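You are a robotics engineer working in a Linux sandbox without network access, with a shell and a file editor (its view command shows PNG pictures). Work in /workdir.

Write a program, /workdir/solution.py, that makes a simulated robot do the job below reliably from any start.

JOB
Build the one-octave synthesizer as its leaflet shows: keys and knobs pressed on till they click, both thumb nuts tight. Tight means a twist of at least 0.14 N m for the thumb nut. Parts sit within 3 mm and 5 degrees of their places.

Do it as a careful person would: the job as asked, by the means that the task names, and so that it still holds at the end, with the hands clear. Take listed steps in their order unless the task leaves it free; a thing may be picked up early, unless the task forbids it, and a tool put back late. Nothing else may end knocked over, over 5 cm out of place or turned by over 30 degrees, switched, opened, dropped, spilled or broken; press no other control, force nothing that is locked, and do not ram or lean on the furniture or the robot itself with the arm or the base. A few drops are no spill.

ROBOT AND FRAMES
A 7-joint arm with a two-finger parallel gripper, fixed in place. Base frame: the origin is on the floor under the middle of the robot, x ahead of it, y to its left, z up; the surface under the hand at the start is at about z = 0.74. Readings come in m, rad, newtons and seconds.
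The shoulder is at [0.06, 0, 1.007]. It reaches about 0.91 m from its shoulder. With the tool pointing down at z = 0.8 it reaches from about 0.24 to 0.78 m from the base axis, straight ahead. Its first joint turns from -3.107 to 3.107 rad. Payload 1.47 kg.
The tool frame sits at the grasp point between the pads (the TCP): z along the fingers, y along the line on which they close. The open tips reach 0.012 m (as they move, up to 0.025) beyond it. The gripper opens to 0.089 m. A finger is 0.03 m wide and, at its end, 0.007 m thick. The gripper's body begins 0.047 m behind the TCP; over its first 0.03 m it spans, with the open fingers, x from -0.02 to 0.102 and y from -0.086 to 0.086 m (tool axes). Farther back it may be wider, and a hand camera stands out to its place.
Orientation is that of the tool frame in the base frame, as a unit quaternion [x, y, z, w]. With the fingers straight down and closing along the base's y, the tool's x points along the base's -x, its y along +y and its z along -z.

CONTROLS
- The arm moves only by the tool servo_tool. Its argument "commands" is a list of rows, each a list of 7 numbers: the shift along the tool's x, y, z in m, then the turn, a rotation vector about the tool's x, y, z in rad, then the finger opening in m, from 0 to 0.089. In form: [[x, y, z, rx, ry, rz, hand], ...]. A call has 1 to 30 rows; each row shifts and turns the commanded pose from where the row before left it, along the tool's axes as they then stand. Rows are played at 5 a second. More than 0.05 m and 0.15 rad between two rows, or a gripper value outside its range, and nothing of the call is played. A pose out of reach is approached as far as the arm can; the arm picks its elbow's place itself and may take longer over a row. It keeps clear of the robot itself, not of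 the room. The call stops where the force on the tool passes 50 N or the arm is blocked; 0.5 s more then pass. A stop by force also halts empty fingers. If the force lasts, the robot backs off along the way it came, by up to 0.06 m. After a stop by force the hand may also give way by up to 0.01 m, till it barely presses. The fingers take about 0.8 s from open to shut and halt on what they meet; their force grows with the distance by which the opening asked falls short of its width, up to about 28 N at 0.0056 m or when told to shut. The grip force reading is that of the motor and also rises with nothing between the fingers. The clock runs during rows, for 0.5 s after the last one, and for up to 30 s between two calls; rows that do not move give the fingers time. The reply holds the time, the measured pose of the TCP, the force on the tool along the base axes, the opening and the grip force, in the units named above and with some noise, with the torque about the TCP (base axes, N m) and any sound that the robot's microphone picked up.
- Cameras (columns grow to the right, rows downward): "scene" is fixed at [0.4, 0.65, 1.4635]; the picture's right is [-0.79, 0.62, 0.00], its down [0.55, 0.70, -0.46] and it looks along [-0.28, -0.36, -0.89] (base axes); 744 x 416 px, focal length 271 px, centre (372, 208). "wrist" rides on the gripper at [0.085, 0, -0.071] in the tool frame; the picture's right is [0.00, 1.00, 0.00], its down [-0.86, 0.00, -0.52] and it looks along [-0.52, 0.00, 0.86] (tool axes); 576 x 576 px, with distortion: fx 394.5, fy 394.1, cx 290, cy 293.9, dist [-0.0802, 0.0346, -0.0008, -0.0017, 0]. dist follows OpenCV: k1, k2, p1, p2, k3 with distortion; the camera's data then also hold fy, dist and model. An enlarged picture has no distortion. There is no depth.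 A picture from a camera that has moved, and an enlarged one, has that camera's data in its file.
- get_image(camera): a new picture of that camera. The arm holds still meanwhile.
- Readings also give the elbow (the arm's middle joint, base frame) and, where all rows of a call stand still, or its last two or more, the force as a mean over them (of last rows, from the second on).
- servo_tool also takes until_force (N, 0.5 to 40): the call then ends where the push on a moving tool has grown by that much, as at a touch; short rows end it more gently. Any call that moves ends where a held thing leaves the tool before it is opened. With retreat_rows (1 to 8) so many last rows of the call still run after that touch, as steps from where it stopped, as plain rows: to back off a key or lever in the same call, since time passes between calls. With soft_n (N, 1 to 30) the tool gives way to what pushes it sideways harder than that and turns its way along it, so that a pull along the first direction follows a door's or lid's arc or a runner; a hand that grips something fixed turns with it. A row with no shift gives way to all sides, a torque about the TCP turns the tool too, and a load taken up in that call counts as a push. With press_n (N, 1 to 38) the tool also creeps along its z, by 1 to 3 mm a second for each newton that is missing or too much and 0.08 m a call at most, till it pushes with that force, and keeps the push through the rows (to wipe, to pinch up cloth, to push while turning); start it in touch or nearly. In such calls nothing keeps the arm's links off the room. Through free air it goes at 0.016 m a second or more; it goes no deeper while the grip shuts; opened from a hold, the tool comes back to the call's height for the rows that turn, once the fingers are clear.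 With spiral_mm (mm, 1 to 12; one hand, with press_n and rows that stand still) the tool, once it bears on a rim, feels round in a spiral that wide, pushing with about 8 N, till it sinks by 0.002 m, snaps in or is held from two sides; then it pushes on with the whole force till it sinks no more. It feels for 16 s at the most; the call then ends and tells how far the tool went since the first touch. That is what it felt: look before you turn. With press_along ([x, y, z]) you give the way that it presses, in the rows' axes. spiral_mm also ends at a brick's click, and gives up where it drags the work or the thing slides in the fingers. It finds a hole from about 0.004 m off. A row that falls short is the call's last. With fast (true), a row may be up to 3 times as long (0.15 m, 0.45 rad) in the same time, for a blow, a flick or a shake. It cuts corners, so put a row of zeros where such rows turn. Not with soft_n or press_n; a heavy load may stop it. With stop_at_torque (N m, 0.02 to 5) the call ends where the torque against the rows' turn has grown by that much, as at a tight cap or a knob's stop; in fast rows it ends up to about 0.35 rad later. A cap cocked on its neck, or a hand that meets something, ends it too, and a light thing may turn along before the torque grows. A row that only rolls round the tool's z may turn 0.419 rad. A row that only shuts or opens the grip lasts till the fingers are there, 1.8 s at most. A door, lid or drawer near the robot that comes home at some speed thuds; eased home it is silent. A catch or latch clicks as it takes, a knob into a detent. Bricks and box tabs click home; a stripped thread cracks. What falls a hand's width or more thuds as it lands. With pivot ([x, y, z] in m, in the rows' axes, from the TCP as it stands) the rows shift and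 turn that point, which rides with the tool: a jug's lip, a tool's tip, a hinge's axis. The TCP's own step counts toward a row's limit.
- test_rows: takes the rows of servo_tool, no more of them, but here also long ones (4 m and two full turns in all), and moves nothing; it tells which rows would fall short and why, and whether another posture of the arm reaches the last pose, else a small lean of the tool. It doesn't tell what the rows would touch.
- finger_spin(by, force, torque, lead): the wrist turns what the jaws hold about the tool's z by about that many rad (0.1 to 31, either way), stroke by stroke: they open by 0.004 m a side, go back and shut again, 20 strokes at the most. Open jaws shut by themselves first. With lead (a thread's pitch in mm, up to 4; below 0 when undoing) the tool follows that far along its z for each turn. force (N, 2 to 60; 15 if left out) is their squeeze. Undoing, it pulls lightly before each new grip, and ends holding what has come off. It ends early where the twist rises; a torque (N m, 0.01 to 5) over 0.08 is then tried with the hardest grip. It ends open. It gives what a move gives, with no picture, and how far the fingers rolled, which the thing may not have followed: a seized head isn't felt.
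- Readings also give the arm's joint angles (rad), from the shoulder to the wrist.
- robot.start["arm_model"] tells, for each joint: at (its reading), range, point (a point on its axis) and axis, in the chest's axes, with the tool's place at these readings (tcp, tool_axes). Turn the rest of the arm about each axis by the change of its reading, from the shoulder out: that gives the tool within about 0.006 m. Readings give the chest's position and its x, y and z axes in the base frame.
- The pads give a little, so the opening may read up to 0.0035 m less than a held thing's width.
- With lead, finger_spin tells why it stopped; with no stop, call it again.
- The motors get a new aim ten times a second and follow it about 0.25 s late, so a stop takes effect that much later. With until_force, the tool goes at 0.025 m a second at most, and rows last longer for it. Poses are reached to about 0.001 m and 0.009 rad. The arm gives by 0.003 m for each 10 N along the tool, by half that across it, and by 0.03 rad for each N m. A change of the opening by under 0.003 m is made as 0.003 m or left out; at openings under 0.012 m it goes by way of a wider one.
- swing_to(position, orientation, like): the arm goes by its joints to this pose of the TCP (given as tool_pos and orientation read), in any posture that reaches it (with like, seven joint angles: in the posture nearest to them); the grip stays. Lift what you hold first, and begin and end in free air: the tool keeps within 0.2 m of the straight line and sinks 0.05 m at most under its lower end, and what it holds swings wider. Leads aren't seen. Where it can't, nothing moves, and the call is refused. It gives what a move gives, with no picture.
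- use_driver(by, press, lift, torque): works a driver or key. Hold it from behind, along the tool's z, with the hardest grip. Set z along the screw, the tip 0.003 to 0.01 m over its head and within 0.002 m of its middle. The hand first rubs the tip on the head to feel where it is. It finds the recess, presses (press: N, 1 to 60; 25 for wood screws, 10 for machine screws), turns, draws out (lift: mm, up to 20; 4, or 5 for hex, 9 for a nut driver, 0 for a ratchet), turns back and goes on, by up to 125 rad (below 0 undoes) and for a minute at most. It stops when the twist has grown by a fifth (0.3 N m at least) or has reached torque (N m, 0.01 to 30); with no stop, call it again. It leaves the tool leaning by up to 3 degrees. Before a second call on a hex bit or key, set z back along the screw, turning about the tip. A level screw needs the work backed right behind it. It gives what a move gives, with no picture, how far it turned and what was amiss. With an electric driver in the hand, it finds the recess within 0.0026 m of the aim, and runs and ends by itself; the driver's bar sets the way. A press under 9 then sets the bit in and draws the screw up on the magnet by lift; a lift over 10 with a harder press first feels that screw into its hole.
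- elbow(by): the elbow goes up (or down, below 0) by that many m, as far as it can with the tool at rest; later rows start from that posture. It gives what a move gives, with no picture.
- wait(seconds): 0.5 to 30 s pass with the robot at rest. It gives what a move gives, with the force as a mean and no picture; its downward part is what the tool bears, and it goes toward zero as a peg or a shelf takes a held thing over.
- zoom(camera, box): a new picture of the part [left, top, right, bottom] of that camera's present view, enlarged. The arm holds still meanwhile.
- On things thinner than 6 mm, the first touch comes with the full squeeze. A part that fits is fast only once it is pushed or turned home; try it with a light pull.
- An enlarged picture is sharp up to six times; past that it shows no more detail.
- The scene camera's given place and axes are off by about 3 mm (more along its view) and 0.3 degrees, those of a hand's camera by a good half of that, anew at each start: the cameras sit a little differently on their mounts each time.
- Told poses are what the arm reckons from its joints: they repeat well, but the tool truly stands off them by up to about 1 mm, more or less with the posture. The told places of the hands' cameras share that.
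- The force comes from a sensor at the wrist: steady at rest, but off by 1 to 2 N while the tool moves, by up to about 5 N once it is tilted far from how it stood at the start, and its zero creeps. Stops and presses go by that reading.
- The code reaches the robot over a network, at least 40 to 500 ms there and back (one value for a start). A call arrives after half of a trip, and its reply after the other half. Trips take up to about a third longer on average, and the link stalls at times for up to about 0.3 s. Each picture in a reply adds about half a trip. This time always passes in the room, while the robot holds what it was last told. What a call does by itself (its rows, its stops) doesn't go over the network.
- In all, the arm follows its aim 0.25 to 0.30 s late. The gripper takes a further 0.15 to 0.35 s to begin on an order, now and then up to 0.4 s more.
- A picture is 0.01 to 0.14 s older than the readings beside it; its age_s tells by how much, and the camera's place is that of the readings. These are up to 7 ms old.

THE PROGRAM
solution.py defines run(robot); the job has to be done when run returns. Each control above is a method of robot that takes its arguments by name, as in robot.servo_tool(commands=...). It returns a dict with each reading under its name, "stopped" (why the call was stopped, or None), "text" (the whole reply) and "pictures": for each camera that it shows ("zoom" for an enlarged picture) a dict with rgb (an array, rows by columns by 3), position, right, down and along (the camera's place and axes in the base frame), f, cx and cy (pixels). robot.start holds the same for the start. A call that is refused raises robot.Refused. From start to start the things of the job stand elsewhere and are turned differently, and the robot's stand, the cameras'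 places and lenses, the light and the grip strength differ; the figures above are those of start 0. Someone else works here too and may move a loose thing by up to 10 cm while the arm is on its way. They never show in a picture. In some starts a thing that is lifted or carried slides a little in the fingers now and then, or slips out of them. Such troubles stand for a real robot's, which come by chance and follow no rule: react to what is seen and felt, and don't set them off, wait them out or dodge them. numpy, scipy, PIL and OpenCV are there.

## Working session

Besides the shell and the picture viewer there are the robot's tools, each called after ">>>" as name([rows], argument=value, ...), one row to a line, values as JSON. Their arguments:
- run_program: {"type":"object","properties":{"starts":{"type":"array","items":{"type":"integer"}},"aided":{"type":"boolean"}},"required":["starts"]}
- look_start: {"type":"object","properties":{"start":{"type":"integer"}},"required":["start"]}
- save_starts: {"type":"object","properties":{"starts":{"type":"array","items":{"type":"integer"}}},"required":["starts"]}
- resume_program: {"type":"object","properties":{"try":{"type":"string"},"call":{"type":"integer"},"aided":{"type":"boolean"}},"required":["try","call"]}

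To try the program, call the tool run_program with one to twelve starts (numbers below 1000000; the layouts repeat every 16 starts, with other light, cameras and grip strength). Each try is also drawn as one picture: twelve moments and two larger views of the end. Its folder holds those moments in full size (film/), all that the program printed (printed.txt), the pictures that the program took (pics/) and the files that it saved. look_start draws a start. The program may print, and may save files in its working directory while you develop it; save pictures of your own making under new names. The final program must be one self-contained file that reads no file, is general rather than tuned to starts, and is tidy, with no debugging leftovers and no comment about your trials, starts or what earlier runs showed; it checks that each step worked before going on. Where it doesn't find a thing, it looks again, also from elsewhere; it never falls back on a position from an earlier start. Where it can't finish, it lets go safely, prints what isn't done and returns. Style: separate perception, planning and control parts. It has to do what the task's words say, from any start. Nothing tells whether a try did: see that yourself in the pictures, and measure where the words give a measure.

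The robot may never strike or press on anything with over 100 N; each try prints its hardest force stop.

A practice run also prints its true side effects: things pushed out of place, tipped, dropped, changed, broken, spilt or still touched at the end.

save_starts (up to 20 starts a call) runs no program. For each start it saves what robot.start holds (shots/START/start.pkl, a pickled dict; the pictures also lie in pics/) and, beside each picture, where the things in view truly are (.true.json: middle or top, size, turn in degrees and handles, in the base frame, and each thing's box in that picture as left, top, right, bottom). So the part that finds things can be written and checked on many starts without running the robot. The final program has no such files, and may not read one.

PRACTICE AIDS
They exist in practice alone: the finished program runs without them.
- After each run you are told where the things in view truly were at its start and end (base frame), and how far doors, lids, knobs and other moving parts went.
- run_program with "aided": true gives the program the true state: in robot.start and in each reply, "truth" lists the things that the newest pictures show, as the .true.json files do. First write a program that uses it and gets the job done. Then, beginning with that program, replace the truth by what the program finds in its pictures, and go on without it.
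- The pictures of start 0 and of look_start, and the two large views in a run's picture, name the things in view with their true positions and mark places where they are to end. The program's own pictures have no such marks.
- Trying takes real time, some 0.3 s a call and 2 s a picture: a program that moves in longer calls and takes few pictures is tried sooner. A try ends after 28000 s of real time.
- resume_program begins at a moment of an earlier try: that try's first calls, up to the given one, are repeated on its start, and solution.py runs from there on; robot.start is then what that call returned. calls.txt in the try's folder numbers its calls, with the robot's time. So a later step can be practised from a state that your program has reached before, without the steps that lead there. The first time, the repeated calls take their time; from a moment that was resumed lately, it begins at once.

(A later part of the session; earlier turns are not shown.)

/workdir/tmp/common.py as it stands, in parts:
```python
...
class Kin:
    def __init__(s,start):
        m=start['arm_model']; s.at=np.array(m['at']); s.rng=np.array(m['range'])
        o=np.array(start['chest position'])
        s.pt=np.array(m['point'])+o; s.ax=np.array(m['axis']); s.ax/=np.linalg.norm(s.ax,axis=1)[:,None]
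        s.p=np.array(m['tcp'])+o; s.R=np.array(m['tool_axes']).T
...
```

```bash
cd /workdir && d=$(ls -d runs/* | tail -1) && ls $d && cat $d/printed.txt
```

```text
calls.txt
film
film.png
log.pkl
pics
printed.txt
solution.py
swing t 3.1 [0.3305, 0.3063, 0.9246] err mm [-0.1 -0.3 -0.6] mrad [ 0.  -0.6  0.6] None F [0.2, 0.4, 0.3] M [-0.06, 0.05, -0.01] w 0.0889 0.0 
   q [ 0.7918 -0.4279  0.0637  2.8204 -0.0524  0.2049  0.12  ] [0.787, -0.428, 0.07, 2.822, -0.047, 0.202, 0.117]
swing t 7.6 [0.3927, 0.3684, 0.9519] err mm [ 0.2 -0.1  0.2] mrad [-2.1 -0.5 -2.5] None F [-0.2, -0.1, -0.4] M [0.02, -0.03, 0.0] w 0.0889 0.1 
   q [ 0.8377  0.0327  0.001   2.0748 -0.0066  0.9343  0.0569] [0.792, 0.033, 0.047, 2.072, -0.01, 0.939, 0.061]
swing t 13.0 [0.3059, 0.3815, 0.9458] err mm [-0.2 -0.4  0.3] mrad [-2.9  3.4  5.8] None F [0.0, -0.2, -0.1] M [0.03, 0.01, 0.0] w 0.0889 0.0 
   q [ 0.9983 -0.0276  0.0002  2.1366  0.      1.0326 -1.3578] [0.843, -0.026, 0.154, 2.133, 0.005, 1.037, -1.368]
swing t 19.9 [0.4065, 0.2817, 0.9461] err mm [ 0.6 -0.4  0.6] mrad [ 0.8  1.8 -3.1] None F [-0.1, 0.1, -0.6] M [-0.02, -0.01, 0.0] w 0.0889 0.1 
   q [ 0.684  -0.0538  0.0001  2.1659  0.      1.0294  1.4694] [0.592, -0.052, 0.089, 2.162, 0.009, 1.03, 1.464]
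swing t 27.9 [0.2648, 0.2983, 0.9329] err mm [ 0.4 -0.4 -0. ] mrad [-4.1  0.9 -2.5] None F [0.4, 0.0, -0.3] M [0.0, 0.06, 0.0] w 0.0889 0.0 
   q [ 0.9784 -0.4151  0.0374  2.5809 -0.102   0.8597 -2.4151] [0.984, -0.412, 0.031, 2.576, -0.108, 0.866, -2.409]
swing t 37.2 [0.3227, 0.2406, 0.9328] err mm [ 0.   0.2 -0.1] mrad [ 2.3 -0.   2.7] None F [0.2, 0.3, -0.2] M [-0.04, 0.03, 0.0] w 0.0889 0.1 
   q [ 0.7355 -0.4472 -0.0306  2.6092  0.0804  0.8503  2.5777] [0.693, -0.445, 0.009, 2.608, 0.108, 0.85, 2.553]
grip t 41.6 [0.3227, 0.2406, 0.933]  None F [0.3, 0.5, -0.2] M [-0.06, 0.04, 0.01] w 0.0698 0.0 {'mean force': [0.24, 0.37, -0.25]}
grip t 43.8 [0.3227, 0.2406, 0.933]  None F [0.1, 0.3, -0.2] M [-0.04, 0.0, 0.0] w 0.0562 0.1 {'mean force': [0.22, 0.35, -0.25]}
grip t 45.8 [0.3227, 0.2406, 0.933]  None F [0.2, 0.4, -0.3] M [-0.05, 0.03, 0.01] w 0.0402 0.0 {'mean force': [0.21, 0.35, -0.25]}
grip t 48.0 [0.3228, 0.2406, 0.933]  None F [0.2, 0.4, -0.4] M [-0.04, 0.02, 0.01] w 0.03 0.1 {'mean force': [0.21, 0.34, -0.23]}
grip t 49.9 [0.3227, 0.2406, 0.933]  None F [0.3, 0.4, -0.2] M [-0.05, 0.03, 0.0] w 0.0218 0.1 {'mean force': [0.2, 0.34, -0.24]}
grip t 52.0 [0.3227, 0.2406, 0.933]  None F [0.3, 0.4, -0.3] M [-0.05, 0.03, 0.01] w 0.0121 0.1 {'mean force': [0.19, 0.33, -0.24]}
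grip t 54.0 [0.3228, 0.2406, 0.933]  None F [0.2, 0.3, -0.2] M [-0.04, 0.02, 0.01] w 0.0 22.4 {'mean force': [0.17, 0.33, -0.24]}
swing t 58.5 [0.4204, 0.12, 0.8903] err mm [0.4 0.  0.3] mrad [ 2.7 -3.6  0.6] None F [-0.2, -0.4, 0.1] M [0.06, -0.03, 0.0] w 0.0 22.8 
   q [ 0.3213 -0.1942  0.0002  2.4859  0.      0.85   -0.0277] [0.346, -0.195, -0.026, 2.487, -0.003, 0.846, -0.024]
go t 60.8 [0.419, 0.1197, 0.7794] err mm [-1.  -0.3 -0.6] mrad [-2.3  1.6 -1.3] None F [-0.1, -0.2, -0.1] M [0.03, 0.0, 0.01] w 0.0 22.5 {'mean force': [0.11, -0.03, -0.4]}
go t 63.8 [0.4197, 0.1199, 0.7643] err mm [-0.3 -0.1 19.3] mrad [-2.3  1.6 -1.3] stopped in row 11: the force on the tool changed by as much as was asked; the commanded pose now lies on the row's line, as far along as the tool got F [-0.4, 0.4, 0.4] M [-0.04, -0.05, 0.01] w 0.0 22.8 {'stopped in row 11': "the force on the tool changed by as much as was asked; the commanded pose now lies on the row's line, as far along as the tool got"}
wait t 65.2 [0.4196, 0.1199, 0.7643]  None F [-0.3, 0.5, 0.0] M [-0.05, -0.06, 0.0] w 0.0 22.8 {'mean force': [-0.17, 0.36, 0.07]}
go t 67.0 [0.4207, 0.1201, 0.7801] err mm [0.7 0.1 0.1] mrad [-2.3  1.6 -1.3] None F [-0.1, -0.1, -0.2] M [0.01, -0.01, 0.01] w 0.0121 0.0 {'mean force': [-0.24, -0.02, -0.12]}
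go t 69.9 [0.421, 0.1204, 0.7652] err mm [ 1.   0.4 20.2] mrad [-2.3  1.6 -1.3] stopped in row 10: the force on the tool changed by as much as was asked; the commanded pose now lies on the row's line, as far along as the tool got F [-0.4, 0.4, 0.6] M [-0.05, -0.06, 0.01] w 0.0121 0.1 {'stopped in row 10': "the force on the tool changed by as much as was asked; the commanded pose now lies on the row's line, as far along as the tool got"}
wait t 71.2 [0.421, 0.1203, 0.7652]  None F [-0.4, 0.4, 0.3] M [-0.04, -0.06, 0.01] w 0.0121 0.2 {'mean force': [-0.43, 0.55, 0.34]}
go t 73.2 [0.4188, 0.1195, 0.7793] err mm [-1.2 -0.5 -0.7] mrad [ 5.  -5.2 -1.3] None F [-0.5, 0.1, -0.4] M [-0.02, -0.07, 0.01] w 0.0218 0.1 {'mean force': [-0.5, 0.06, -0.17]}
go t 75.9 [0.4204, 0.1198, 0.7652] err mm [ 0.4 -0.2 20.2] mrad [ 2.7 -3.6 -1.3] stopped in row 10: the force on the tool changed by as much as was asked; the commanded pose now lies on the row's line, as far along as the tool got F [-0.3, 0.1, 0.4] M [-0.02, -0.02, 0.01] w 0.0218 0.1 {'stopped in row 10': "the force on the tool changed by as much as was asked; the commanded pose now lies on the row's line, as far along as the tool got"}
wait t 77.3 [0.4205, 0.1198, 0.7653]  None F [-0.2, 0.1, -0.1] M [-0.02, -0.02, 0.01] w 0.0218 0.0 {'mean force': [-0.25, 0.08, -0.02]}
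go t 79.2 [0.4194, 0.1201, 0.7797] err mm [-0.6  0.1 -0.3] mrad [ 2.9  6.6 -1.3] None F [-0.1, 0.3, -0.7] M [-0.05, -0.01, 0.0] w 0.0347 0.1 {'mean force': [-0.14, 0.14, -0.48]}
go t 82.1 [0.4196, 0.1202, 0.7646] err mm [-0.4  0.2 19.6] mrad [-0.3  2.   2.6] stopped in row 10: the force on the tool changed by as much as was asked; the commanded pose now lies on the row's line, as far along as the tool got F [-0.3, -0.3, 0.3] M [0.03, -0.04, 0.01] w 0.0347 0.1 {'stopped in row 10': "the force on the tool changed by as much as was asked; the commanded pose now lies on the row's line, as far along as the tool got"}
wait t 83.5 [0.4196, 0.1203, 0.7646]  None F [-0.2, -0.2, 0.0] M [0.03, -0.03, 0.01] w 0.0347 0.1 {'mean force': [-0.26, -0.28, 0.0]}
go t 85.3 [0.4198, 0.1204, 0.78] err mm [-0.2  0.4  0. ] mrad [-0.3  2.   2.6] None F [-0.1, 0.0, -0.6] M [0.0, -0.02, 0.01] w 0.0562 0.2 {'mean force': [-0.19, -0.04, -0.48]}
go t 88.5 [0.4202, 0.1194, 0.7619] err mm [ 0.2 -0.6 16.9] mrad [-0.3  2.   2.6] stopped in row 12: the force on the tool changed by as much as was asked; the commanded pose now lies on the row's line, as far along as the tool got F [-0.8, 0.0, 0.3] M [-0.02, -0.1, 0.01] w 0.0562 0.1 {'stopped in row 12': "the force on the tool changed by as much as was asked; the commanded pose now lies on the row's line, as far along as the tool got"}
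wait t 89.8 [0.4203, 0.1195, 0.7619]  None F [-0.7, -0.1, 0.1] M [0.01, -0.08, 0.01] w 0.0562 0.0 {'mean force': [-0.75, -0.03, 0.14]}
go t 91.7 [0.4196, 0.1203, 0.7799] err mm [-0.4  0.3 -0.1] mrad [ 0.3 -2.  -5.3] None F [-0.4, -0.1, -0.1] M [0.01, -0.06, 0.01] w 0.0722 0.0 {'mean force': [-0.46, -0.02, 0.02]}
go t 95.2 [0.4203, 0.1205, 0.7579] err mm [ 0.3  0.5 12.9] mrad [ 0.3 -2.  -5.3] stopped in row 13: the force on the tool changed by as much as was asked; the commanded pose now lies on the row's line, as far along as the tool got F [-0.4, 0.1, 0.2] M [-0.02, -0.06, 0.01] w 0.0722 0.2 {'stopped in row 13': "the force on the tool changed by as much as was asked; the commanded pose now lies on the row's line, as far along as the tool got"}
wait t 96.5 [0.4203, 0.1205, 0.7579]  None F [-0.4, -0.1, -0.1] M [0.01, -0.05, 0.01] w 0.0722 0.1 {'mean force': [-0.35, -0.06, 0.0]}
go t 98.4 [0.4194, 0.1196, 0.7802] err mm [-0.6 -0.4  0.2] mrad [ 0.   0.  -5.3] None F [-0.3, 0.2, -0.2] M [-0.02, -0.04, 0.01] w 0.0889 0.1 {'mean force': [-0.41, 0.11, -0.24]}
go t 102.4 [0.4198, 0.1198, 0.7525] err mm [-0.2 -0.2  7.5] mrad [-0.3  2.   2.6] stopped in row 16: the force on the tool changed by as much as was asked; the commanded pose now lies on the row's line, as far along as the tool got F [-0.1, 0.1, -0.5] M [-0.01, -0.02, 0.01] w 0.0889 0.1 {'stopped in row 16': "the force on the tool changed by as much as was asked; the commanded pose now lies on the row's line, as far along as the tool got"}
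wait t 103.8 [0.4198, 0.1198, 0.7525]  None F [-0.1, 0.1, -0.5] M [-0.01, -0.01, 0.01] w 0.0889 0.1 {'mean force': [-0.12, 0.15, -0.46]}
go t 104.9 [0.4194, 0.1201, 0.7896] err mm [-0.6  0.1 -0.4] mrad [ 0.3 -2.   2.9] None F [-0.5, 0.0, -0.1] M [0.0, -0.06, 0.02] w 0.0889 0.1 
go t 105.9 [0.4206, 0.1197, 0.7906] err mm [ 0.6 -0.3  0.6] mrad [ 0.   0.  -5.3] None F [-0.6, -0.1, -0.2] M [0.02, -0.08, 0.01] w 0.0889 0.0 
go t 107.0 [0.4195, 0.1203, 0.7892] err mm [-0.5  0.3 -0.8] mrad [-0.3  2.   2.6] None F [-0.6, 0.1, -0.2] M [-0.02, -0.09, 0.01] w 0.0889 0.1 
go t 108.1 [0.4205, 0.1198, 0.7906] err mm [ 0.5 -0.2  0.6] mrad [0.  0.  2.6] None F [-0.7, 0.0, -0.3] M [0.0, -0.1, 0.01] w 0.0889 0.0 
go t 109.2 [0.4204, 0.1198, 0.7905] err mm [-0.4  0.  -0.1] mrad [-0.3  2.  -5.3] None F [-0.7, 0.4, -0.5] M [-0.05, -0.1, 0.01] w 0.0889 0.0 
go t 110.5 [0.4204, 0.1198, 0.7905] err mm [-0.3  0.   0. ] mrad [-0.3  2.   2.6] None F [-0.5, 0.2, -0.2] M [-0.03, -0.07, 0.01] w 0.0889 0.1 
go t 111.6 [0.4204, 0.1198, 0.7905] err mm [-0.3  0.   0. ] mrad [-0.3  2.   2.6] None F [-0.6, 0.2, -0.2] M [-0.03, -0.08, 0.01] w 0.0889 0.1 
zero t 112.7 [0.4204, 0.1198, 0.7905] err mm [ 0.4 -0.2  0.5] mrad [-0.3  2.   2.6] None F [-0.6, 0.0, -0.2] M [0.0, -0.08, 0.01] w 0.0889 0.1 {'mean force': [-0.55, 0.1, -0.19]}
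zero t 113.8 [0.4204, 0.1198, 0.7905] err mm [ 0.4 -0.2  0.5] mrad [-0.3  2.   2.6] None F [-0.6, 0.1, -0.2] M [-0.02, -0.08, 0.01] w 0.0889 0.2 {'mean force': [-0.55, 0.09, -0.18]}
zero t 114.8 [0.4204, 0.1198, 0.7905] err mm [ 0.4 -0.2  0.5] mrad [0.  0.  2.6] None F [-0.6, 0.1, -0.2] M [-0.02, -0.07, 0.01] w 0.0889 0.1 {'mean force': [-0.55, 0.08, -0.19]}
```

```bash
cd /workdir && cat > tmp/mont.py <<'EOF'
import sys,pickle,numpy as np,cv2
def mont(ims,cols,out,size=None,labels=None):
    ims=[i.copy() for i in ims]
    if size: ims=[cv2.resize(i,(size,int(size*i.shape[0]/i.shape[1])),interpolation=cv2.INTER_AREA) for i in ims]
    h=max(i.shape[0] for i in ims); w=max(i.shape[1] for i in ims)
    ims=[np.pad(i,((0,h-i.shape[0]),(0,w-i.shape[1]),(0,0))) for i in ims]
    if labels:
        for i,l in zip(ims,labels): cv2.putText(i,str(l),(4,16),0,0.5,(255,0,255),1,cv2.LINE_AA)
    while len(ims)%cols: ims.append(np.zeros_like(ims[0]))
    m=np.vstack([np.hstack(ims[i:i+cols]) for i in range(0,len(ims),cols)])
    cv2.imwrite(out,m[:,:,::-1])
if __name__=='__main__':
    log=pickle.load(open(sys.argv[1],'rb'))
    idx=eval(sys.argv[2]); cols=int(sys.argv[3]); size=int(sys.argv[4]) if len(sys.argv)>4 else None
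    mont([log[i]['pic']['rgb'] for i in idx],cols,'/workdir/tmp/m.png',size,[f"{i} {log[i]['tag']}" for i in idx])
EOF
python3 tmp/mont.py runs/004_start0/log.pkl "[0,5,10,15,20,25,31,34,36]" 3 480
```

```text
(no output)
```

View /workdir/tmp/m.png

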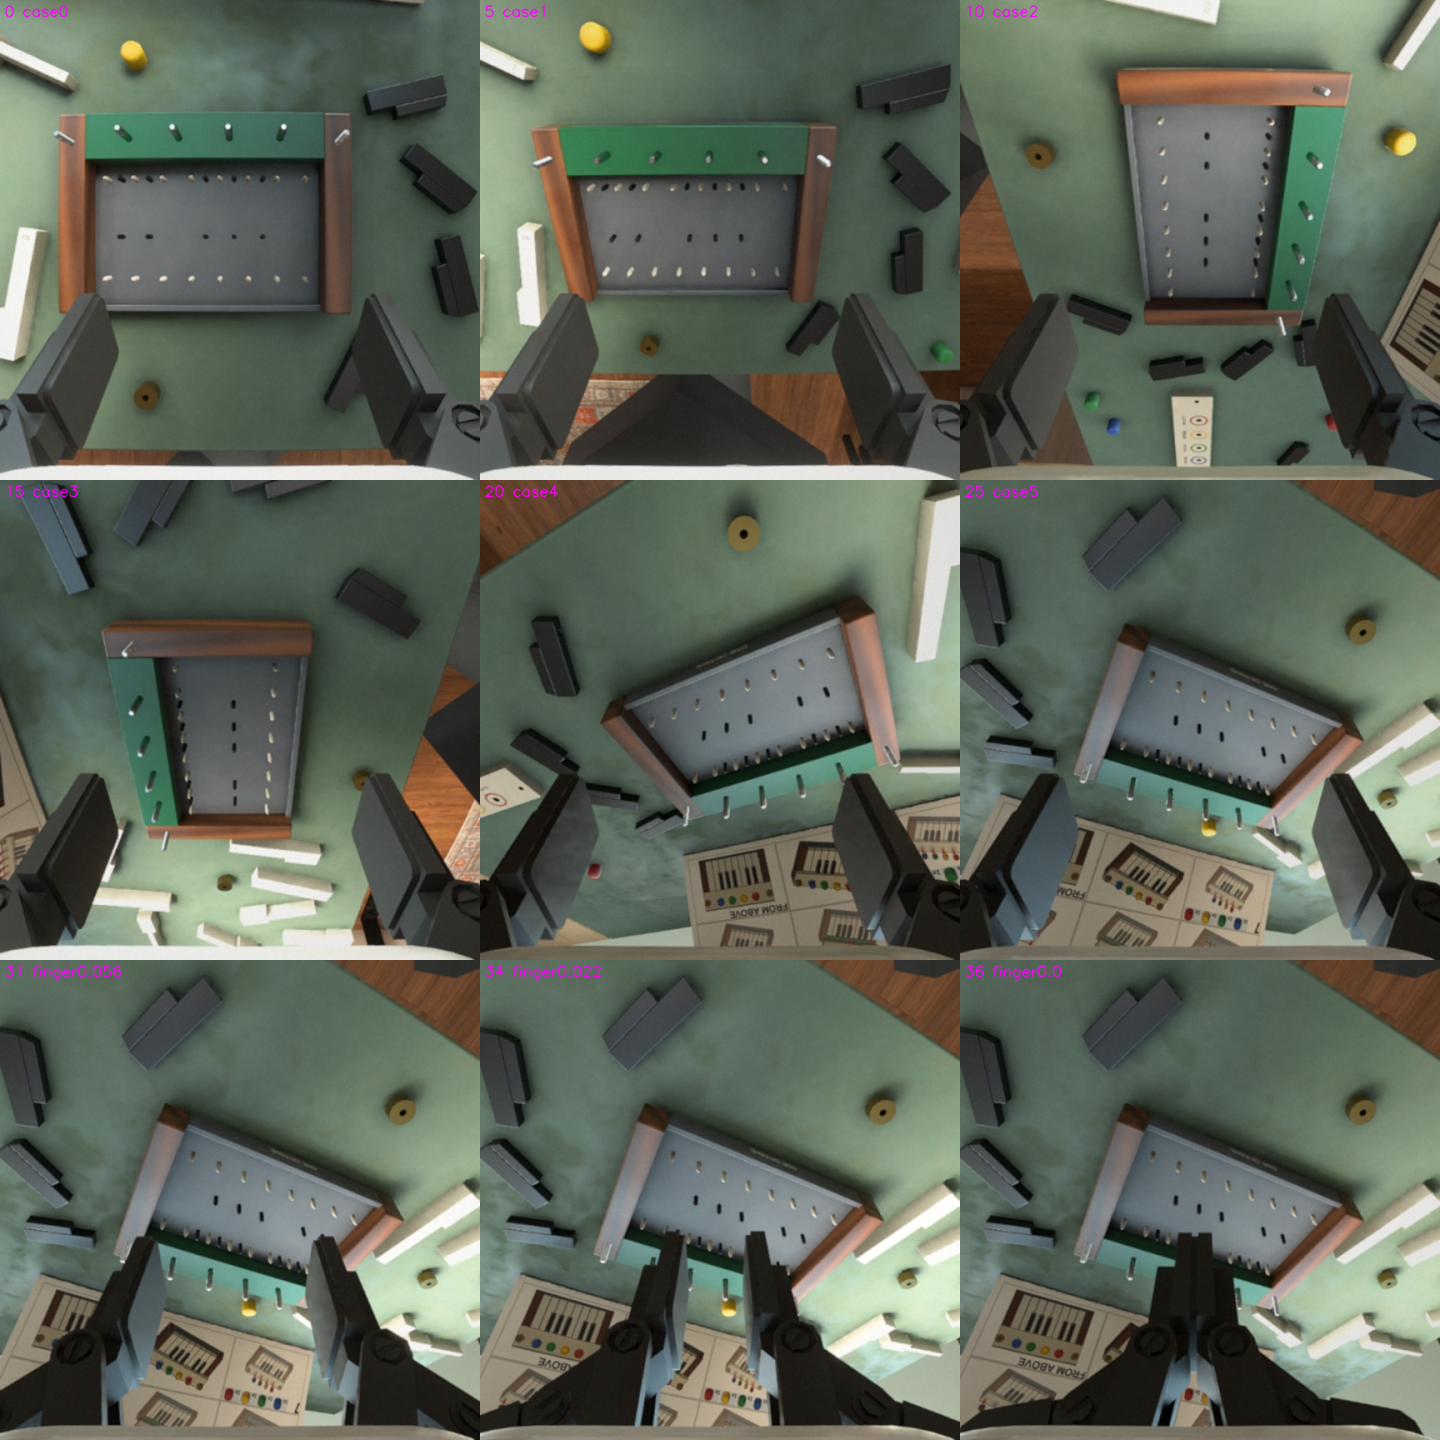

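```bash
cd /workdir && cat > tmp/geo.py <<'EOF'
import numpy as np, cv2, pickle
from scipy.spatial.transform import Rotation as Rot
from scipy.optimize import least_squares
np.set_printoptions(precision=4,suppress=True,linewidth=200)
class V:
    def __init__(s,pic,mount=np.zeros(6)):
        s.pic=pic; s.rgb=pic['rgb']
        A=np.array([pic['right'],pic['down'],pic['along']]).T
        u,_,vt=np.linalg.svd(A); s.A0=u@vt; s.p0=np.array(pic['position'])
        s.f=np.array([pic['f'],pic.get('fy',pic['f'])]); s.c=np.array([pic['cx'],pic['cy']]); s.d=pic.get('dist')
        s.set(mount)
    def set(s,m):
        s.p=s.p0+s.A0@m[:3]; s.A=s.A0@cv2.Rodrigues(np.array(m[3:6],float))[0]
    def proj(s,P):
        q=(np.asarray(P)-s.p)@s.A; x=q[...,0]/q[...,2]; y=q[...,1]/q[...,2]
        if s.d is not None:
            k1,k2,p1,p2,_=s.d; r=x*x+y*y; g=1+k1*r+k2*r*r
            x,y=x*g+2*p1*x*y+p2*(r+2*x*x),y*g+p1*(r+2*y*y)+2*p2*x*y
        return np.stack([x,y],-1)*s.f+s.c
    def ray(s,uv):
        uv=np.asarray(uv,float).reshape(-1,1,2)
        K=np.array([[s.f[0],0,s.c[0]],[0,s.f[1],s.c[1]],[0,0,1]])
        n=cv2.undistortPoints(uv,K,None if s.d is None else np.array(s.d))[:,0]
        return np.c_[n,np.ones(len(n))]@s.A.T
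    def hit(s,uv,z):
        d=s.ray(uv); return s.p+d*((z-s.p[2])/d[:,2:3])
def frame(x,y,z,yaw):
    T=np.eye(4); T[:3,:3]=Rot.from_euler('z',yaw).as_matrix(); T[:3,3]=x,y,z; return T
def ap(T,P): return np.asarray(P)@T[:3,:3].T+T[:3,3]
def ortho(vs,T,z,xr,yr,res,grid=10):
    xs=np.arange(xr[0],xr[1],res); ys=np.arange(yr[1],yr[0],-res)
    X,Y=np.meshgrid(xs,ys); P=ap(T,np.stack([X,Y,0*X+z],-1)/1000)
    out=np.zeros(X.shape+(3,),np.uint8)
    for v in vs:
        uv=v.proj(P).astype(np.float32); h,w=v.rgb.shape[:2]
        ok=(uv[...,0]>=0)&(uv[...,0]<=w-1)&(uv[...,1]>=0)&(uv[...,1]<=h-1)
        out[ok]=cv2.remap(v.rgb,uv[...,0],uv[...,1],cv2.INTER_LINEAR)[ok]
    if grid:
        for x in np.arange(np.ceil(xr[0]/grid)*grid,xr[1],grid):
            i=int(round((x-xr[0])/res)); out[::6,min(i,out.shape[1]-1)]=(255,255,0); cv2.putText(out,str(int(x)),(i-10,12),0,0.35,(255,255,0),1)
        for y in np.arange(np.ceil(yr[0]/grid)*grid,yr[1],grid):
            i=int(round((yr[1]-y)/res)); out[min(i,out.shape[0]-1),::6]=(255,255,0); cv2.putText(out,str(int(y)),(2,i),0,0.35,(255,255,0),1)
    return out
EOF
cd tmp && python3 -c "
from geo import *
log=pickle.load(open('../runs/004_start0/log.pkl','rb'))
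for i in range(5): print(log[i]['box'],{k:v for k,v in log[i]['pic'].items() if k!='rgb'})
vs=[V(l['pic']) for l in log[:5]]
T=frame(0.356,0.332,0.74,np.radians(-45))
cv2.imwrite('m.png',ortho(vs,T,15,(-140,140),(-90,110),0.2)[:,:,::-1])
"
```

```text
None {'position': array([0.3562, 0.3321, 1.0305]), 'right': array([ 0.7079, -0.7063,  0.002 ]), 'down': array([-0.7063, -0.7079, -0.003 ]), 'along': array([ 0.0035,  0.0007, -1.    ]), 'f': 394.5, 'cx': 290.0, 'cy': 293.9, 'fy': 394.1, 'dist': array([-0.0802,  0.0346, -0.0008, -0.0017,  0.    ]), 'model': 'radial', 'age_s': 0.053}
[110, 110, 290, 290] {'position': array([0.3562, 0.3323, 1.0306]), 'right': array([ 0.7082, -0.706 ,  0.0022]), 'down': array([-0.706 , -0.7082, -0.0029]), 'along': array([ 0.0035,  0.0005, -1.    ]), 'f': 1227.4, 'cx': 574.9, 'cy': 587.9, 'age_s': 0.04}
[290, 110, 470, 290] {'position': array([0.3562, 0.3323, 1.0305]), 'right': array([ 0.7083, -0.706 ,  0.0021]), 'down': array([-0.706 , -0.7083, -0.0028]), 'along': array([ 0.0035,  0.0005, -1.    ]), 'f': 1222.3, 'cx': -0.1, 'cy': 587.6, 'age_s': 0.047}
[110, 280, 290, 460] {'position': array([0.3562, 0.3323, 1.0306]), 'right': array([ 0.7082, -0.706 ,  0.0021]), 'down': array([-0.706 , -0.7082, -0.0028]), 'along': array([ 0.0035,  0.0005, -1.    ]), 'f': 1229.1, 'cx': 575.3, 'cy': 43.5, 'age_s': 0.034}
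[290, 280, 470, 460] {'position': array([0.3562, 0.3323, 1.0305]), 'right': array([ 0.7082, -0.706 ,  0.0021]), 'down': array([-0.706 , -0.7082, -0.0028]), 'along': array([ 0.0034,  0.0005, -1.    ]), 'f': 1223.4, 'cx': -0.1, 'cy': 43.8, 'age_s': 0.044}
```

View /workdir/tmp/m.png

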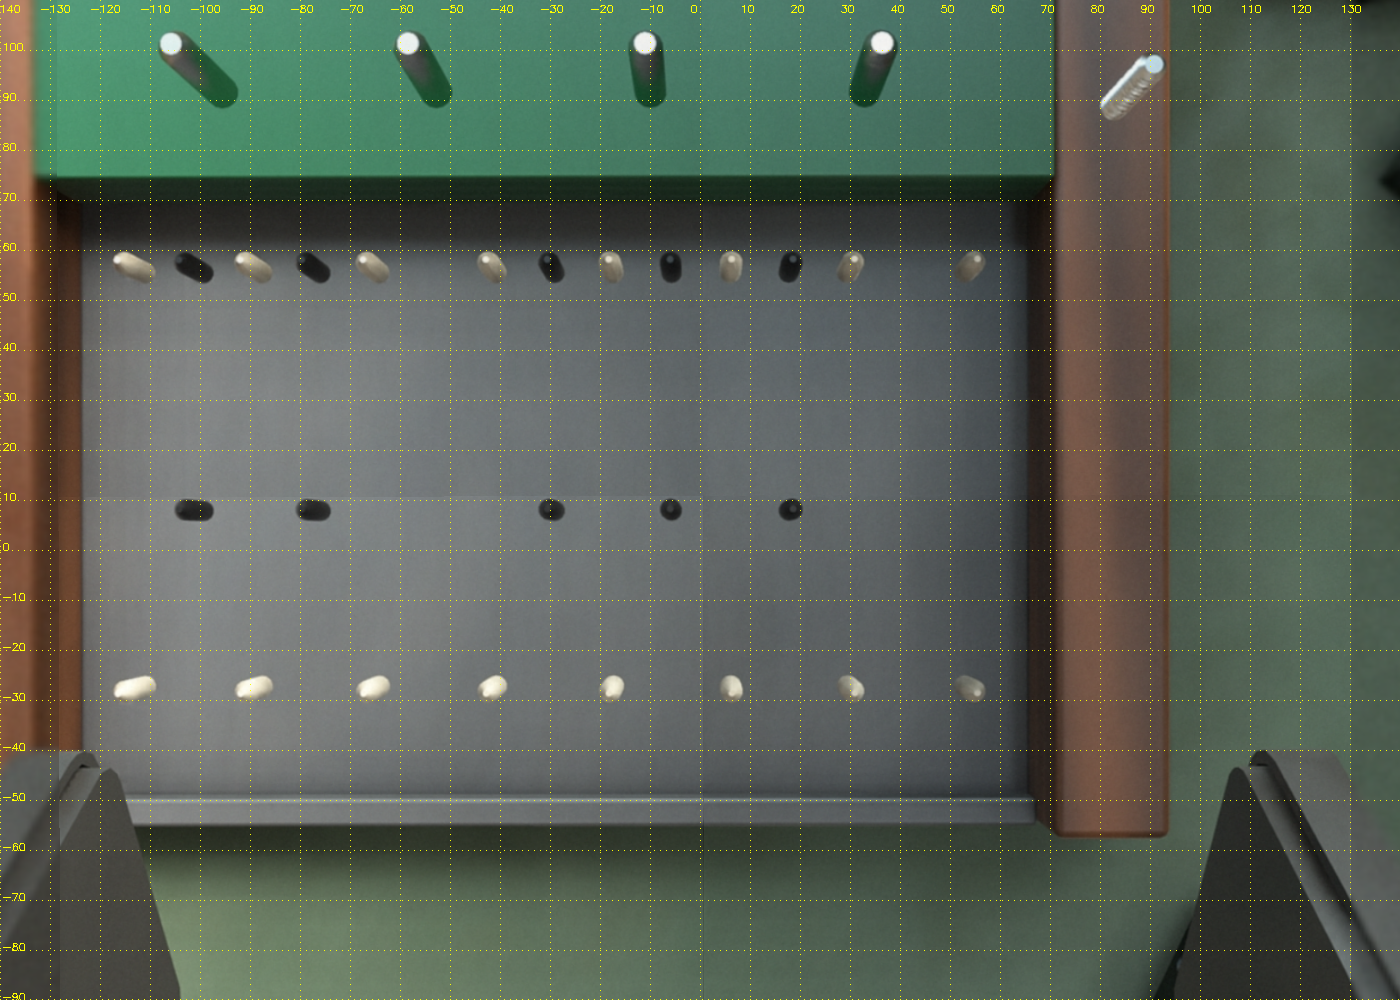

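```bash
cd /workdir/tmp && cat > fit.py <<'EOF'
from geo import *
from scipy.ndimage import map_coordinates
# primitives (mm): ('b',x0,x1,y0,y1,z0,z1) ('c',x,y,r,z0,z1[,rtop]) ('h',x,y,r,z) flat circle
def samples(prims,eye,n_per):
    """returns points, tangents, prim idx ; counts fixed by n_per (list cached)"""
    P=[];Tn=[];I=[];k=0
    def cnt(L):
        nonlocal k
        if k>=len(n_per): n_per.append(max(1,int(L/n_per[0])))
        k+=1; return n_per[k-1]
    k=1
    for i,p in enumerate(prims):
        if p[0]=='b':
            B=np.array(p[1:7],float).reshape(3,2)
            for ax in range(3):
                a,b=(ax+1)%3,(ax+2)%3
                n=cnt(B[ax,1]-B[ax,0]); t=(np.arange(n)+.5)/n
                for u in (0,1):
                    for v in (0,1):
                        Q=np.zeros((n,3)); Q[:,ax]=B[ax,0]+t*(B[ax,1]-B[ax,0]); Q[:,a]=B[a,u]; Q[:,b]=B[b,v]
                        P.append(Q); Tn.append(np.tile(np.eye(3)[ax],(n,1))); I+= [i]*n
        elif p[0]=='c':
            _,x,y,r,z0,z1=p[:6]
            d=eye[:2]-[x,y]; D=np.linalg.norm(d); a0=np.arctan2(d[1],d[0]); al=np.arccos(min(1,r/max(D,1e-6)))
            n=max(3,cnt(z1-z0)); t=(np.arange(n)+.5)/n
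            for a in (a0-al,a0+al):
                P.append(np.c_[np.full(n,x+r*np.cos(a)),np.full(n,y+r*np.sin(a)),z0+t*(z1-z0)]); Tn.append(np.tile([0,0,1.],(n,1))); I+=[i]*n
            m=max(5,cnt(3*r)); a=a0+np.linspace(-1.2,1.2,m)
            P.append(np.c_[x+r*np.cos(a),y+r*np.sin(a),np.full(m,z0)]); Tn.append(np.c_[-np.sin(a),np.cos(a),0*a]); I+=[i]*m
        elif p[0]=='h':
            _,x,y,r,z=p
            m=max(8,cnt(6.3*r)); a=np.arange(m)*2*np.pi/m
            P.append(np.c_[x+r*np.cos(a),y+r*np.sin(a),np.full(m,z)]); Tn.append(np.c_[-np.sin(a),np.cos(a),0*a]); I+=[i]*m
    return np.vstack(P),np.vstack(Tn),np.array(I)
def visible(prims,eye,P,I,eps=0.3):
    ok=np.ones(len(P),bool); d=eye-P
    for i,p in enumerate(prims):
        if p[0]=='b': B=np.array(p[1:7],float).reshape(3,2)+[[eps,-eps]]; skip=np.zeros(len(P),bool)
        elif p[0]=='c': B=np.array([[p[1]-p[3],p[1]+p[3]],[p[2]-p[3],p[2]+p[3]],[p[4]+eps,p[5]-eps]]); skip=I==i
        else: continue
        with np.errstate(divide='ignore',invalid='ignore'):
            t0=(B[:,0]-P)/d; t1=(B[:,1]-P)/d
        lo=np.minimum(t0,t1).max(1); hi=np.maximum(t0,t1).min(1)
        ok&=~((lo<hi)&(hi>0)&(lo<1))|skip
    return ok
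def finger_mask(v,P):
    q=(P-v.p0)@v.A0; u=q[:,0]/q[:,2]*394+290; w=q[:,1]/q[:,2]*394+294
    return ~(((w>345)&(np.abs(u-290)>140))|(w>550))
def search(v,uv,nrm,rad):
    if not hasattr(v,'g'): v.g=cv2.GaussianBlur(np.sqrt(v.rgb.astype(np.float32)/255+0.01),(0,0),0.8)
    s=np.arange(-rad-1,rad+1.01,0.5); tan=np.c_[-nrm[:,1],nrm[:,0]]
    prof=0
    for o in (-2,0,2):
        X=uv[:,None]+s[None,:,None]*nrm[:,None]+o*tan[:,None]
        prof=prof+np.stack([map_coordinates(v.g[...,c],[X[...,1],X[...,0]],order=1,mode='nearest') for c in range(3)],-1)/3
    g=np.linalg.norm(prof[:,2:]-prof[:,:-2],axis=-1); s=s[1:-1]
    j=np.argmax((g*np.exp(-0.5*(s/rad)**2))[:,1:-1],1)+1; r=np.arange(len(uv))
    a,b,c=g[r,j-1],g[r,j],g[r,j+1]
    off=s[j]+0.5*np.clip(0.5*(a-c)/np.minimum(a-2*b+c,-1e-9),-1,1)
    return off,b
def fit(views,model,par,free,rads,step=3,minG=0.012,vis=finger_mask,verbose=True):
    """model(par)->(T,prims); par includes m0..m5 mount (mm,mrad)"""
    def mount(par): return np.array([par.get(f'm{i}',0) for i in range(6)])/1000
    for rad in rads:
        obs=[]
        for v in views:
            v.set(mount(par)); T,prims=model(par); eye=ap(np.linalg.inv(T),v.p)*1000; npr=[step]
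            P,Tn,I=samples(prims,eye,npr); W=ap(T,P/1000); uv=v.proj(W)
            ok=visible(prims,eye,P,I)&(uv>8).all(1)&(uv<np.array(v.rgb.shape[1::-1])-8).all(1)&(((W-v.p)@v.A[:,2])>0.02)&(W[:,2]>0.7395)
            if vis: ok&=vis(v,W)
            idx=np.nonzero(ok)[0]
            if len(idx)<3: continue
            t=v.proj(ap(T,(P+0.1*Tn)/1000))[idx]-uv[idx]; t/=np.linalg.norm(t,axis=1)[:,None]+1e-12; nrm=np.c_[-t[:,1],t[:,0]]
            sc=v.f[0]/np.linalg.norm(W[idx]-v.p,axis=1).mean()/1000
            off,g=search(v,uv[idx],nrm,max(2,rad*sc)); k=g>minG
            obs.append((v,npr,idx[k],(uv[idx]+off[:,None]*nrm)[k],nrm[k],sc))
        def res(x):
            q=dict(par); q.update(zip(free,x)); T,prims=model(q); out=[]
            for v,npr,idx,tg,nrm,sc in obs:
                v.set(mount(q)); eye=ap(np.linalg.inv(T),v.p)*1000
                P=samples(prims,eye,npr)[0][idx]
                out.append(((v.proj(ap(T,P/1000))-tg)*nrm).sum(1)/sc)
            return np.concatenate(out+[0.02*(x-x0)])
        x0=np.array([par.get(k,0) for k in free],float)
        s=least_squares(res,x0,loss='cauchy',f_scale=max(0.12,rad/5),max_nfev=6,diff_step=None,x_scale='jac')
        par.update(zip(free,s.x))
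        if verbose: print('rad',rad,'n',len(s.fun),'med',np.median(np.abs(s.fun)).round(3))
    for v in views: v.set(mount(par))
    print({k:round(float(x),2) for k,x in par.items()})
    return par
def draw(v,T,prims,scale=1):
    eye=ap(np.linalg.inv(T),v.p)*1000; P,Tn,I=samples(prims,eye,[1.0]); ok=visible(prims,eye,P,I)
    im=cv2.resize(v.rgb,None,fx=scale,fy=scale,interpolation=cv2.INTER_CUBIC)
    for u in (v.proj(ap(T,P[ok]/1000))+0.5)*scale-0.5:
        if 0<=u[0]<im.shape[1]-1 and 0<=u[1]<im.shape[0]-1: im[int(round(u[1])),int(round(u[0]))]=(255,0,255)
    return im
EOF
cat > fitcase.py <<'EOF'
from fit import *
from mont import mont
log=pickle.load(open('../runs/004_start0/log.pkl','rb'))
vs=[V(l['pic']) for l in log[:30] if l['box']]
def model(p):
    T=frame(p['x']/1000,p['y']/1000,0.74+p['z']/1000,np.radians(p['yaw']))
    pr=[('b',-p['xo'],-p['xi'],p['yf'],p['yb'],0,p['zc']),('b',p['xi'],p['xo'],p['yf'],p['yb'],0,p['zc']),
        ('b',-p['xi'],p['xi'],p['yp'],p['ypb'],0,p['zp']),('b',-p['xi'],p['xi'],p['yl0'],p['yl1'],0,p['zl']),('b',-p['xi'],p['xi'],p['yl0'],p['ypb'],0,p['zf'])]
    for i in range(8):
        for y in (0,p['yw']): pr.append(('c',(i-3.5)*p['pitch'],y,p['rw'],p['zf'],p['zf']+7))
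    for i in (0,1,3,4,5):
        for y in (p['yb0'],p['yk']): pr.append(('c',(i-3)*p['pitch'],y,p['rk'],p['zf'],p['zf']+7))
    for i in range(4):
        pr.append(('c',(i-1.5)*p['sp'],p['ys'],p['rs'],p['zp'],p['zs']-1)); pr.append(('h',(i-1.5)*p['sp'],p['ys'],p['rs2'],p['zs']))
    for i in (-1,1):
        pr.append(('c',i*p['xt'],p['yt'],p['rt'],p['zc'],p['zt']-1)); pr.append(('h',i*p['xt'],p['yt'],p['rt2'],p['zt']))
    return T,pr
c=ap(frame(0.356,0.332,0.74,np.radians(-45)),[-0.0295,0.057,0])*1000
par=dict(x=c[0],y=c[1],z=0,yaw=-45,xo=117.5,xi=97,yf=-110,yb=50,zc=31,yp=13,ypb=50,zp=31,yl0=-111,yl1=-106,zl=16,zf=10,pitch=24,yw=-84.5,yb0=0,yk=-49,rw=2.2,rk=2,sp=40.5,ys=29,rs=3,rs2=2,zs=56,xt=107.5,yt=27,rt=2.5,rt2=1.7,zt=56)
if __name__=='__main__':
    free=[k for k in par if k!='z']
    par=fit(vs,model,par,free,[5,4,3],step=5)
    par=fit(vs,model,par,free+[f'm{i}' for i in range(6)],[2,1.5,1,0.7],step=4)
    pickle.dump(par,open('case.pkl','wb'))
    mont([draw(vs[i],*model(par)) for i in (4,5,9,13,18,23)],3,'m.png')
EOF
time python3 fitcase.py
```

```text
rad 5 n 4264 med 1.236
rad 4 n 4572 med 1.18
rad 3 n 4677 med 0.974
{'x': 377.34, 'y': 391.14, 'z': 0.0, 'yaw': -44.96, 'xo': 117.2, 'xi': 95.72, 'yf': -111.09, 'yb': 47.97, 'zc': 30.9, 'yp': 11.87, 'ypb': 45.73, 'zp': 32.79, 'yl0': -111.23, 'yl1': -106.68, 'zl': 15.37, 'zf': 13.7, 'pitch': 23.46, 'yw': -82.39, 'yb0': -3.07, 'yk': -50.73, 'rw': 0.34, 'rk': -0.03, 'sp': 39.79, 'ys': 26.6, 'rs': 0.5, 'rs2': -0.01, 'zs': 57.55, 'xt': 103.8, 'yt': 26.6, 'rt': -0.38, 'rt2': 120.9, 'zt': 21377.23}
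rad 2 n 4921 med 0.577
rad 1.5 n 4674 med 0.425
rad 1 n 4373 med 0.302
rad 0.7 n 4056 med 0.231
{'x': 375.79, 'y': 383.79, 'z': 0.0, 'yaw': -45.65, 'xo': 101.77, 'xi': 83.27, 'yf': -97.53, 'yb': 40.95, 'zc': 29.61, 'yp': 10.27, 'ypb': 39.24, 'zp': 30.3, 'yl0': -97.04, 'yl1': -92.78, 'zl': 14.35, 'zf': 13.12, 'pitch': 20.56, 'yw': -72.51, 'yb0': -3.71, 'yk': -44.8, 'rw': -0.01, 'rk': -0.01, 'sp': 34.74, 'ys': 22.54, 'rs': 1.08, 'rs2': -0.01, 'zs': 52.83, 'xt': 90.74, 'yt': 23.07, 'rt': -0.16, 'rt2': 120.9, 'zt': 21377.27, 'm0': 1.68, 'm1': -0.86, 'm2': 39.06, 'm3': -2.57, 'm4': -4.49, 'm5': 11.76}
real	2m29.979s
user	2m33.791s
sys	0m0.264s
```

View /workdir/tmp/m.png

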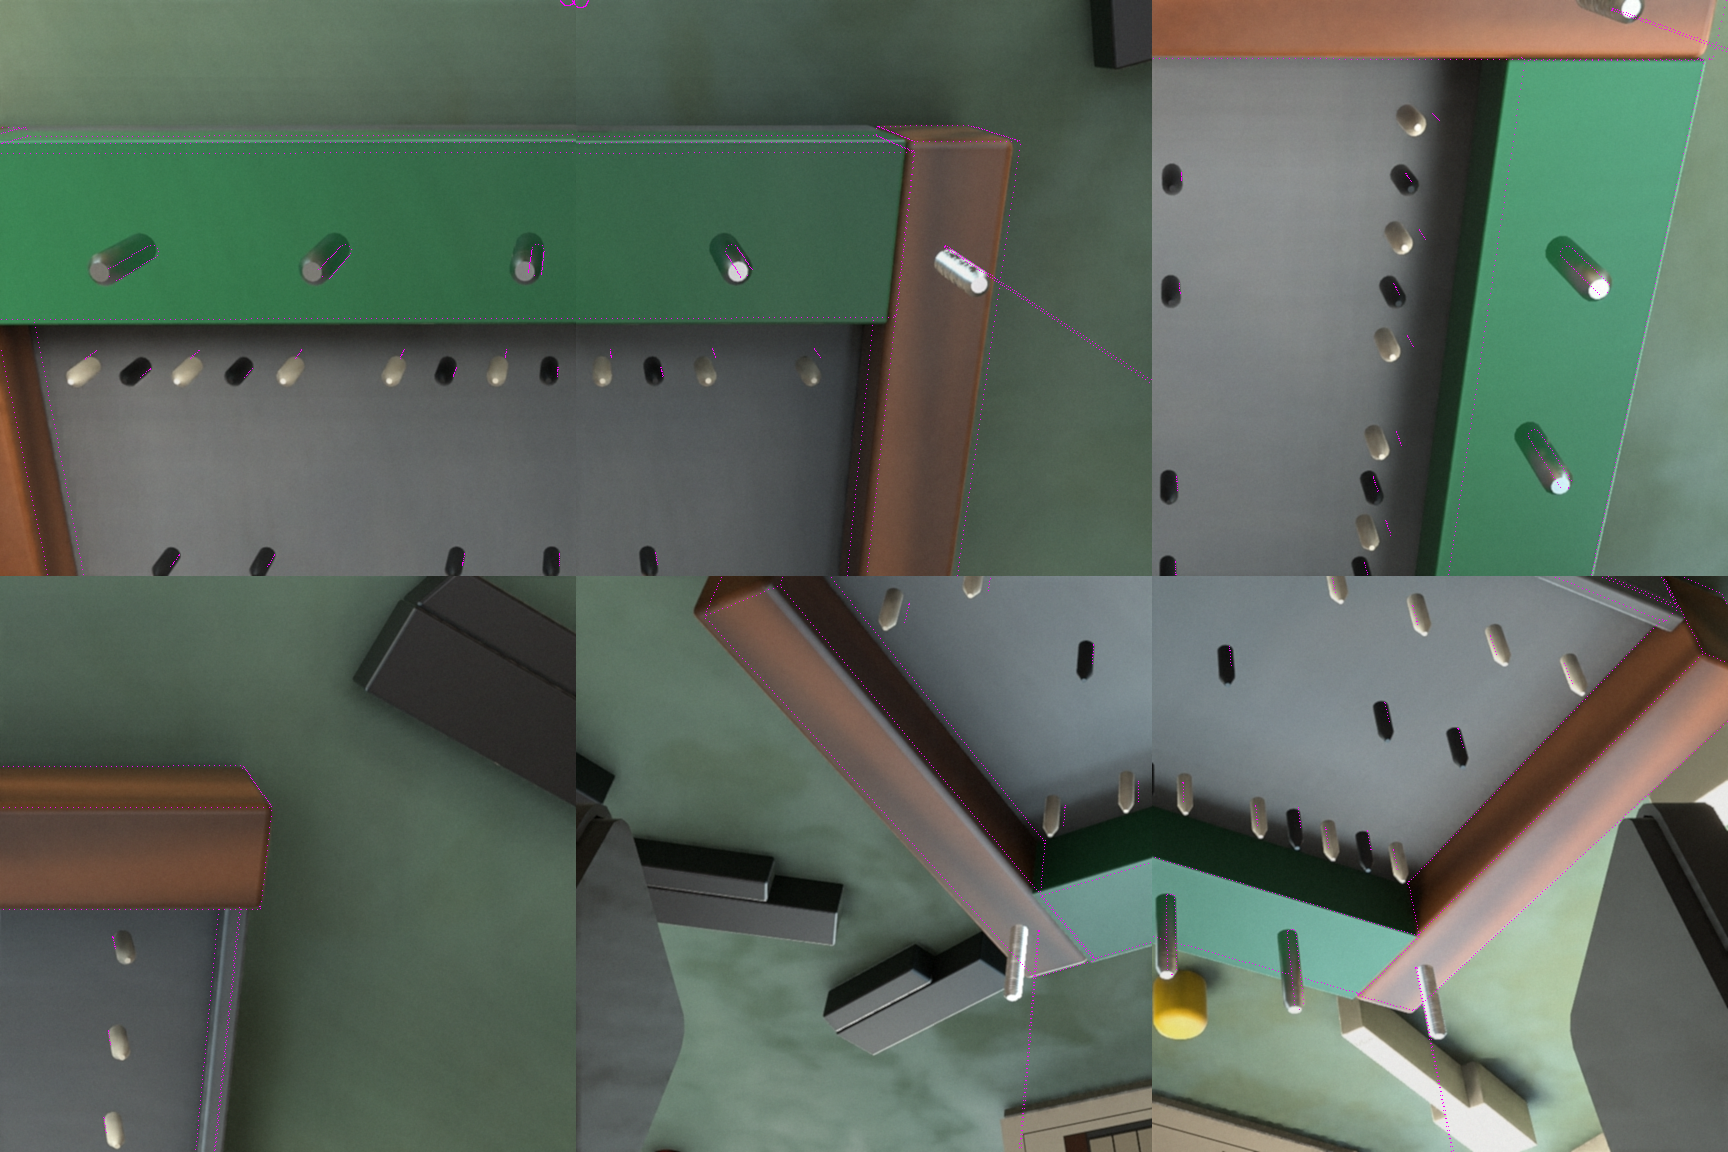

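```bash
cd /workdir/tmp && python3 - <<'EOF'
import re
s=open('fit.py').read()
s=s.replace("return np.concatenate(out+[0.02*(x-x0)])","return np.concatenate(out+[0.05*(x-x0)]+[np.array([q.get(f'm{i}',0)*0.02]*200) for i in range(6)])")
s=s.replace("np.median(np.abs(s.fun))","np.median(np.abs(s.fun[:-1200-len(free)]))").replace("max_nfev=6","max_nfev=4")
open('fit.py','w').write(s)
EOF
cat > tri.py <<'EOF'
from fit import *
log=pickle.load(open('../runs/004_start0/log.pkl','rb'))
vs=[V(l['pic']) for l in log[:30] if l['box']]
c=ap(frame(0.356,0.332,0.74,np.radians(-45)),[-0.0295,0.057,0]); T=frame(c[0],c[1],0.74,np.radians(-45))
pts=[((i-3.5)*24,y,15,1) for i in range(8) for y in(0,-84.5)]+[((i-3)*24,y,15,-1) for i in (0,1,3,4,5) for y in(0,-49)]
obs=[]
for k,v in enumerate(vs):
    g=v.rgb.astype(np.float32).mean(2); bg=cv2.medianBlur(g.astype(np.uint8),61).astype(np.float32)
    for sg in (1,-1):
        m=(sg*(g-bg)>(0.22 if sg>0 else 0.45)*bg).astype(np.uint8); n,lab,st,cen=cv2.connectedComponentsWithStats(m)
        for j,p in enumerate(pts):
            if p[3]!=sg or (sg>0 and p[1]==0): continue
            u=v.proj(ap(T,np.array(p[:3])/1000)); d=np.linalg.norm(cen-u,axis=1)+1e3*((st[:,4]<150)|(st[:,4]>1200)); i=d.argmin()
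            if d[i]<25 and (u>30).all() and (u<546).all(): obs.append((k,j,cen[i]))
print(len(obs))
def res(x):
    m=x[:6]/1000; P=x[6:].reshape(-1,3); out=[]
    for v in vs: v.set(m)
    for k,j,u in obs: out+=list((vs[k].proj(ap(T,P[j]/1000))-u)/4.2)
    return np.r_[out,x[:6]*0.1,0.001*(P-np.array(pts)[:,:3]).ravel()]
s=least_squares(res,np.r_[np.zeros(6),np.array(pts)[:,:3].ravel()],loss='soft_l1',f_scale=0.3,max_nfev=20)
print(s.x[:6],np.median(np.abs(s.fun[:2*len(obs)]))); print(np.round(s.x[6:].reshape(-1,3)[[j for j,p in enumerate(pts) if not(p[3]>0 and p[1]==0)]],2))
r=s.fun[:2*len(obs)].reshape(-1,2); ks=np.array([o[0] for o in obs])//4
for k in range(6): print(k,np.median(r[ks==k],0))
EOF
time python3 tri.py
```

```text
58
[ 2.3602  0.0904 -0.1769 -6.6681 -0.3508  0.1797] 0.10329562185585503
[[-77.84 -85.27  24.38]
 [-54.62 -85.14  24.41]
 [-31.38 -85.12  24.44]
 [ -8.46 -85.52  23.19]
 [ 15.04 -85.05  24.52]
 [ 41.86 -85.68  18.94]
 [ 61.39 -85.24  24.2 ]
 [ 83.95 -85.44  25.98]
 [-66.96  -3.96  21.53]
 [-71.56 -46.41  16.71]
 [-43.75  -3.99  21.15]
 [-47.61 -46.46  16.74]
 [  2.88  -3.95  21.38]
 [  2.79 -51.01  22.46]
 [ 26.21  -3.89  21.72]
 [ 27.91 -47.5   17.53]
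 [ 49.45  -3.8   21.88]
 [ 49.74 -51.08  22.18]]
0 [ 0.0255 -0.0089]
1 [ 0.0967 -0.0036]
2 [-0.0649 -0.0156]
3 [-0.0904  0.1369]
4 [0.0671 0.0268]
5 [ 0.     -0.1029]
real	0m2.702s
user	0m3.887s
sys	0m0.141s
```

```bash
cd /workdir/tmp && sed -i 's/\[-0.0295,0.057,0\]/[-0.0295+0.0029,0.057-0.004,0]/; s/pts=\[.*/pts=[((i-3.5)*23.3,y,22,1) for i in range(8) for y in(0,-81.5)]+[((i-3)*23.3,y,22,-1) for i in (0,1,3,4,5) for y in(0,-47)]/' tri.py && python3 tri.py
cat > fit2.py <<'EOF'
from fitcase import *
c=ap(frame(0.356,0.332,0.74,np.radians(-45)),[-0.0295+0.0029,0.053,0])*1000
par=dict(x=c[0],y=c[1],z=0,yaw=-45,xo=117.3,xi=95.5,yf=-108,yb=50,zc=36,yp=14,ypb=50,zp=36,yl0=-108,yl1=-103,zl=21,zf=17,pitch=23.3,yw=-81.5,yb0=0,yk=-47,rw=2.2,rk=2,sp=40,ys=30,rs=3,rs2=2,zs=60,xt=106,yt=29,rt=2.5,rt2=1.7,zt=60,m0=2,m3=-5)
for v in vs: v.set(np.array([2,0,0,-5,0,0])/1000)
mont([draw(vs[i],*model(par)) for i in (4,5,9,13,18,23)],3,'m.png')
EOF
python3 fit2.py
```

```text
71
[ 2.3643 -0.1363 -0.0819 -7.2427 -0.4067  1.4079] 0.10626164792187845
[[-80.8  -81.09  24.29]
 [-57.59 -81.02  24.28]
 [-34.41 -81.04  24.12]
 [-11.19 -81.22  23.71]
 [ 12.06 -80.99  24.29]
 [ 35.08 -81.03  24.49]
 [ 58.45 -81.25  24.1 ]
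 [ 81.09 -81.47  26.02]
 [-69.83   0.19  21.1 ]
 [-69.87 -47.04  22.26]
 [-46.53   0.18  21.2 ]
 [-46.52 -47.29  22.47]
 [  0.09   0.16  21.43]
 [  0.03 -47.28  22.51]
 [ 23.43   0.17  21.69]
 [ 23.3  -47.    22.  ]
 [ 46.57   0.21  21.73]
 [ 46.57 -47.42  22.64]]
0 [ 0.0555 -0.0221]
1 [0.0623 0.0229]
2 [-0.0778 -0.0807]
3 [-0.1432  0.1512]
4 [0.0849 0.1894]
5 [ 0.0257 -0.2008]
```

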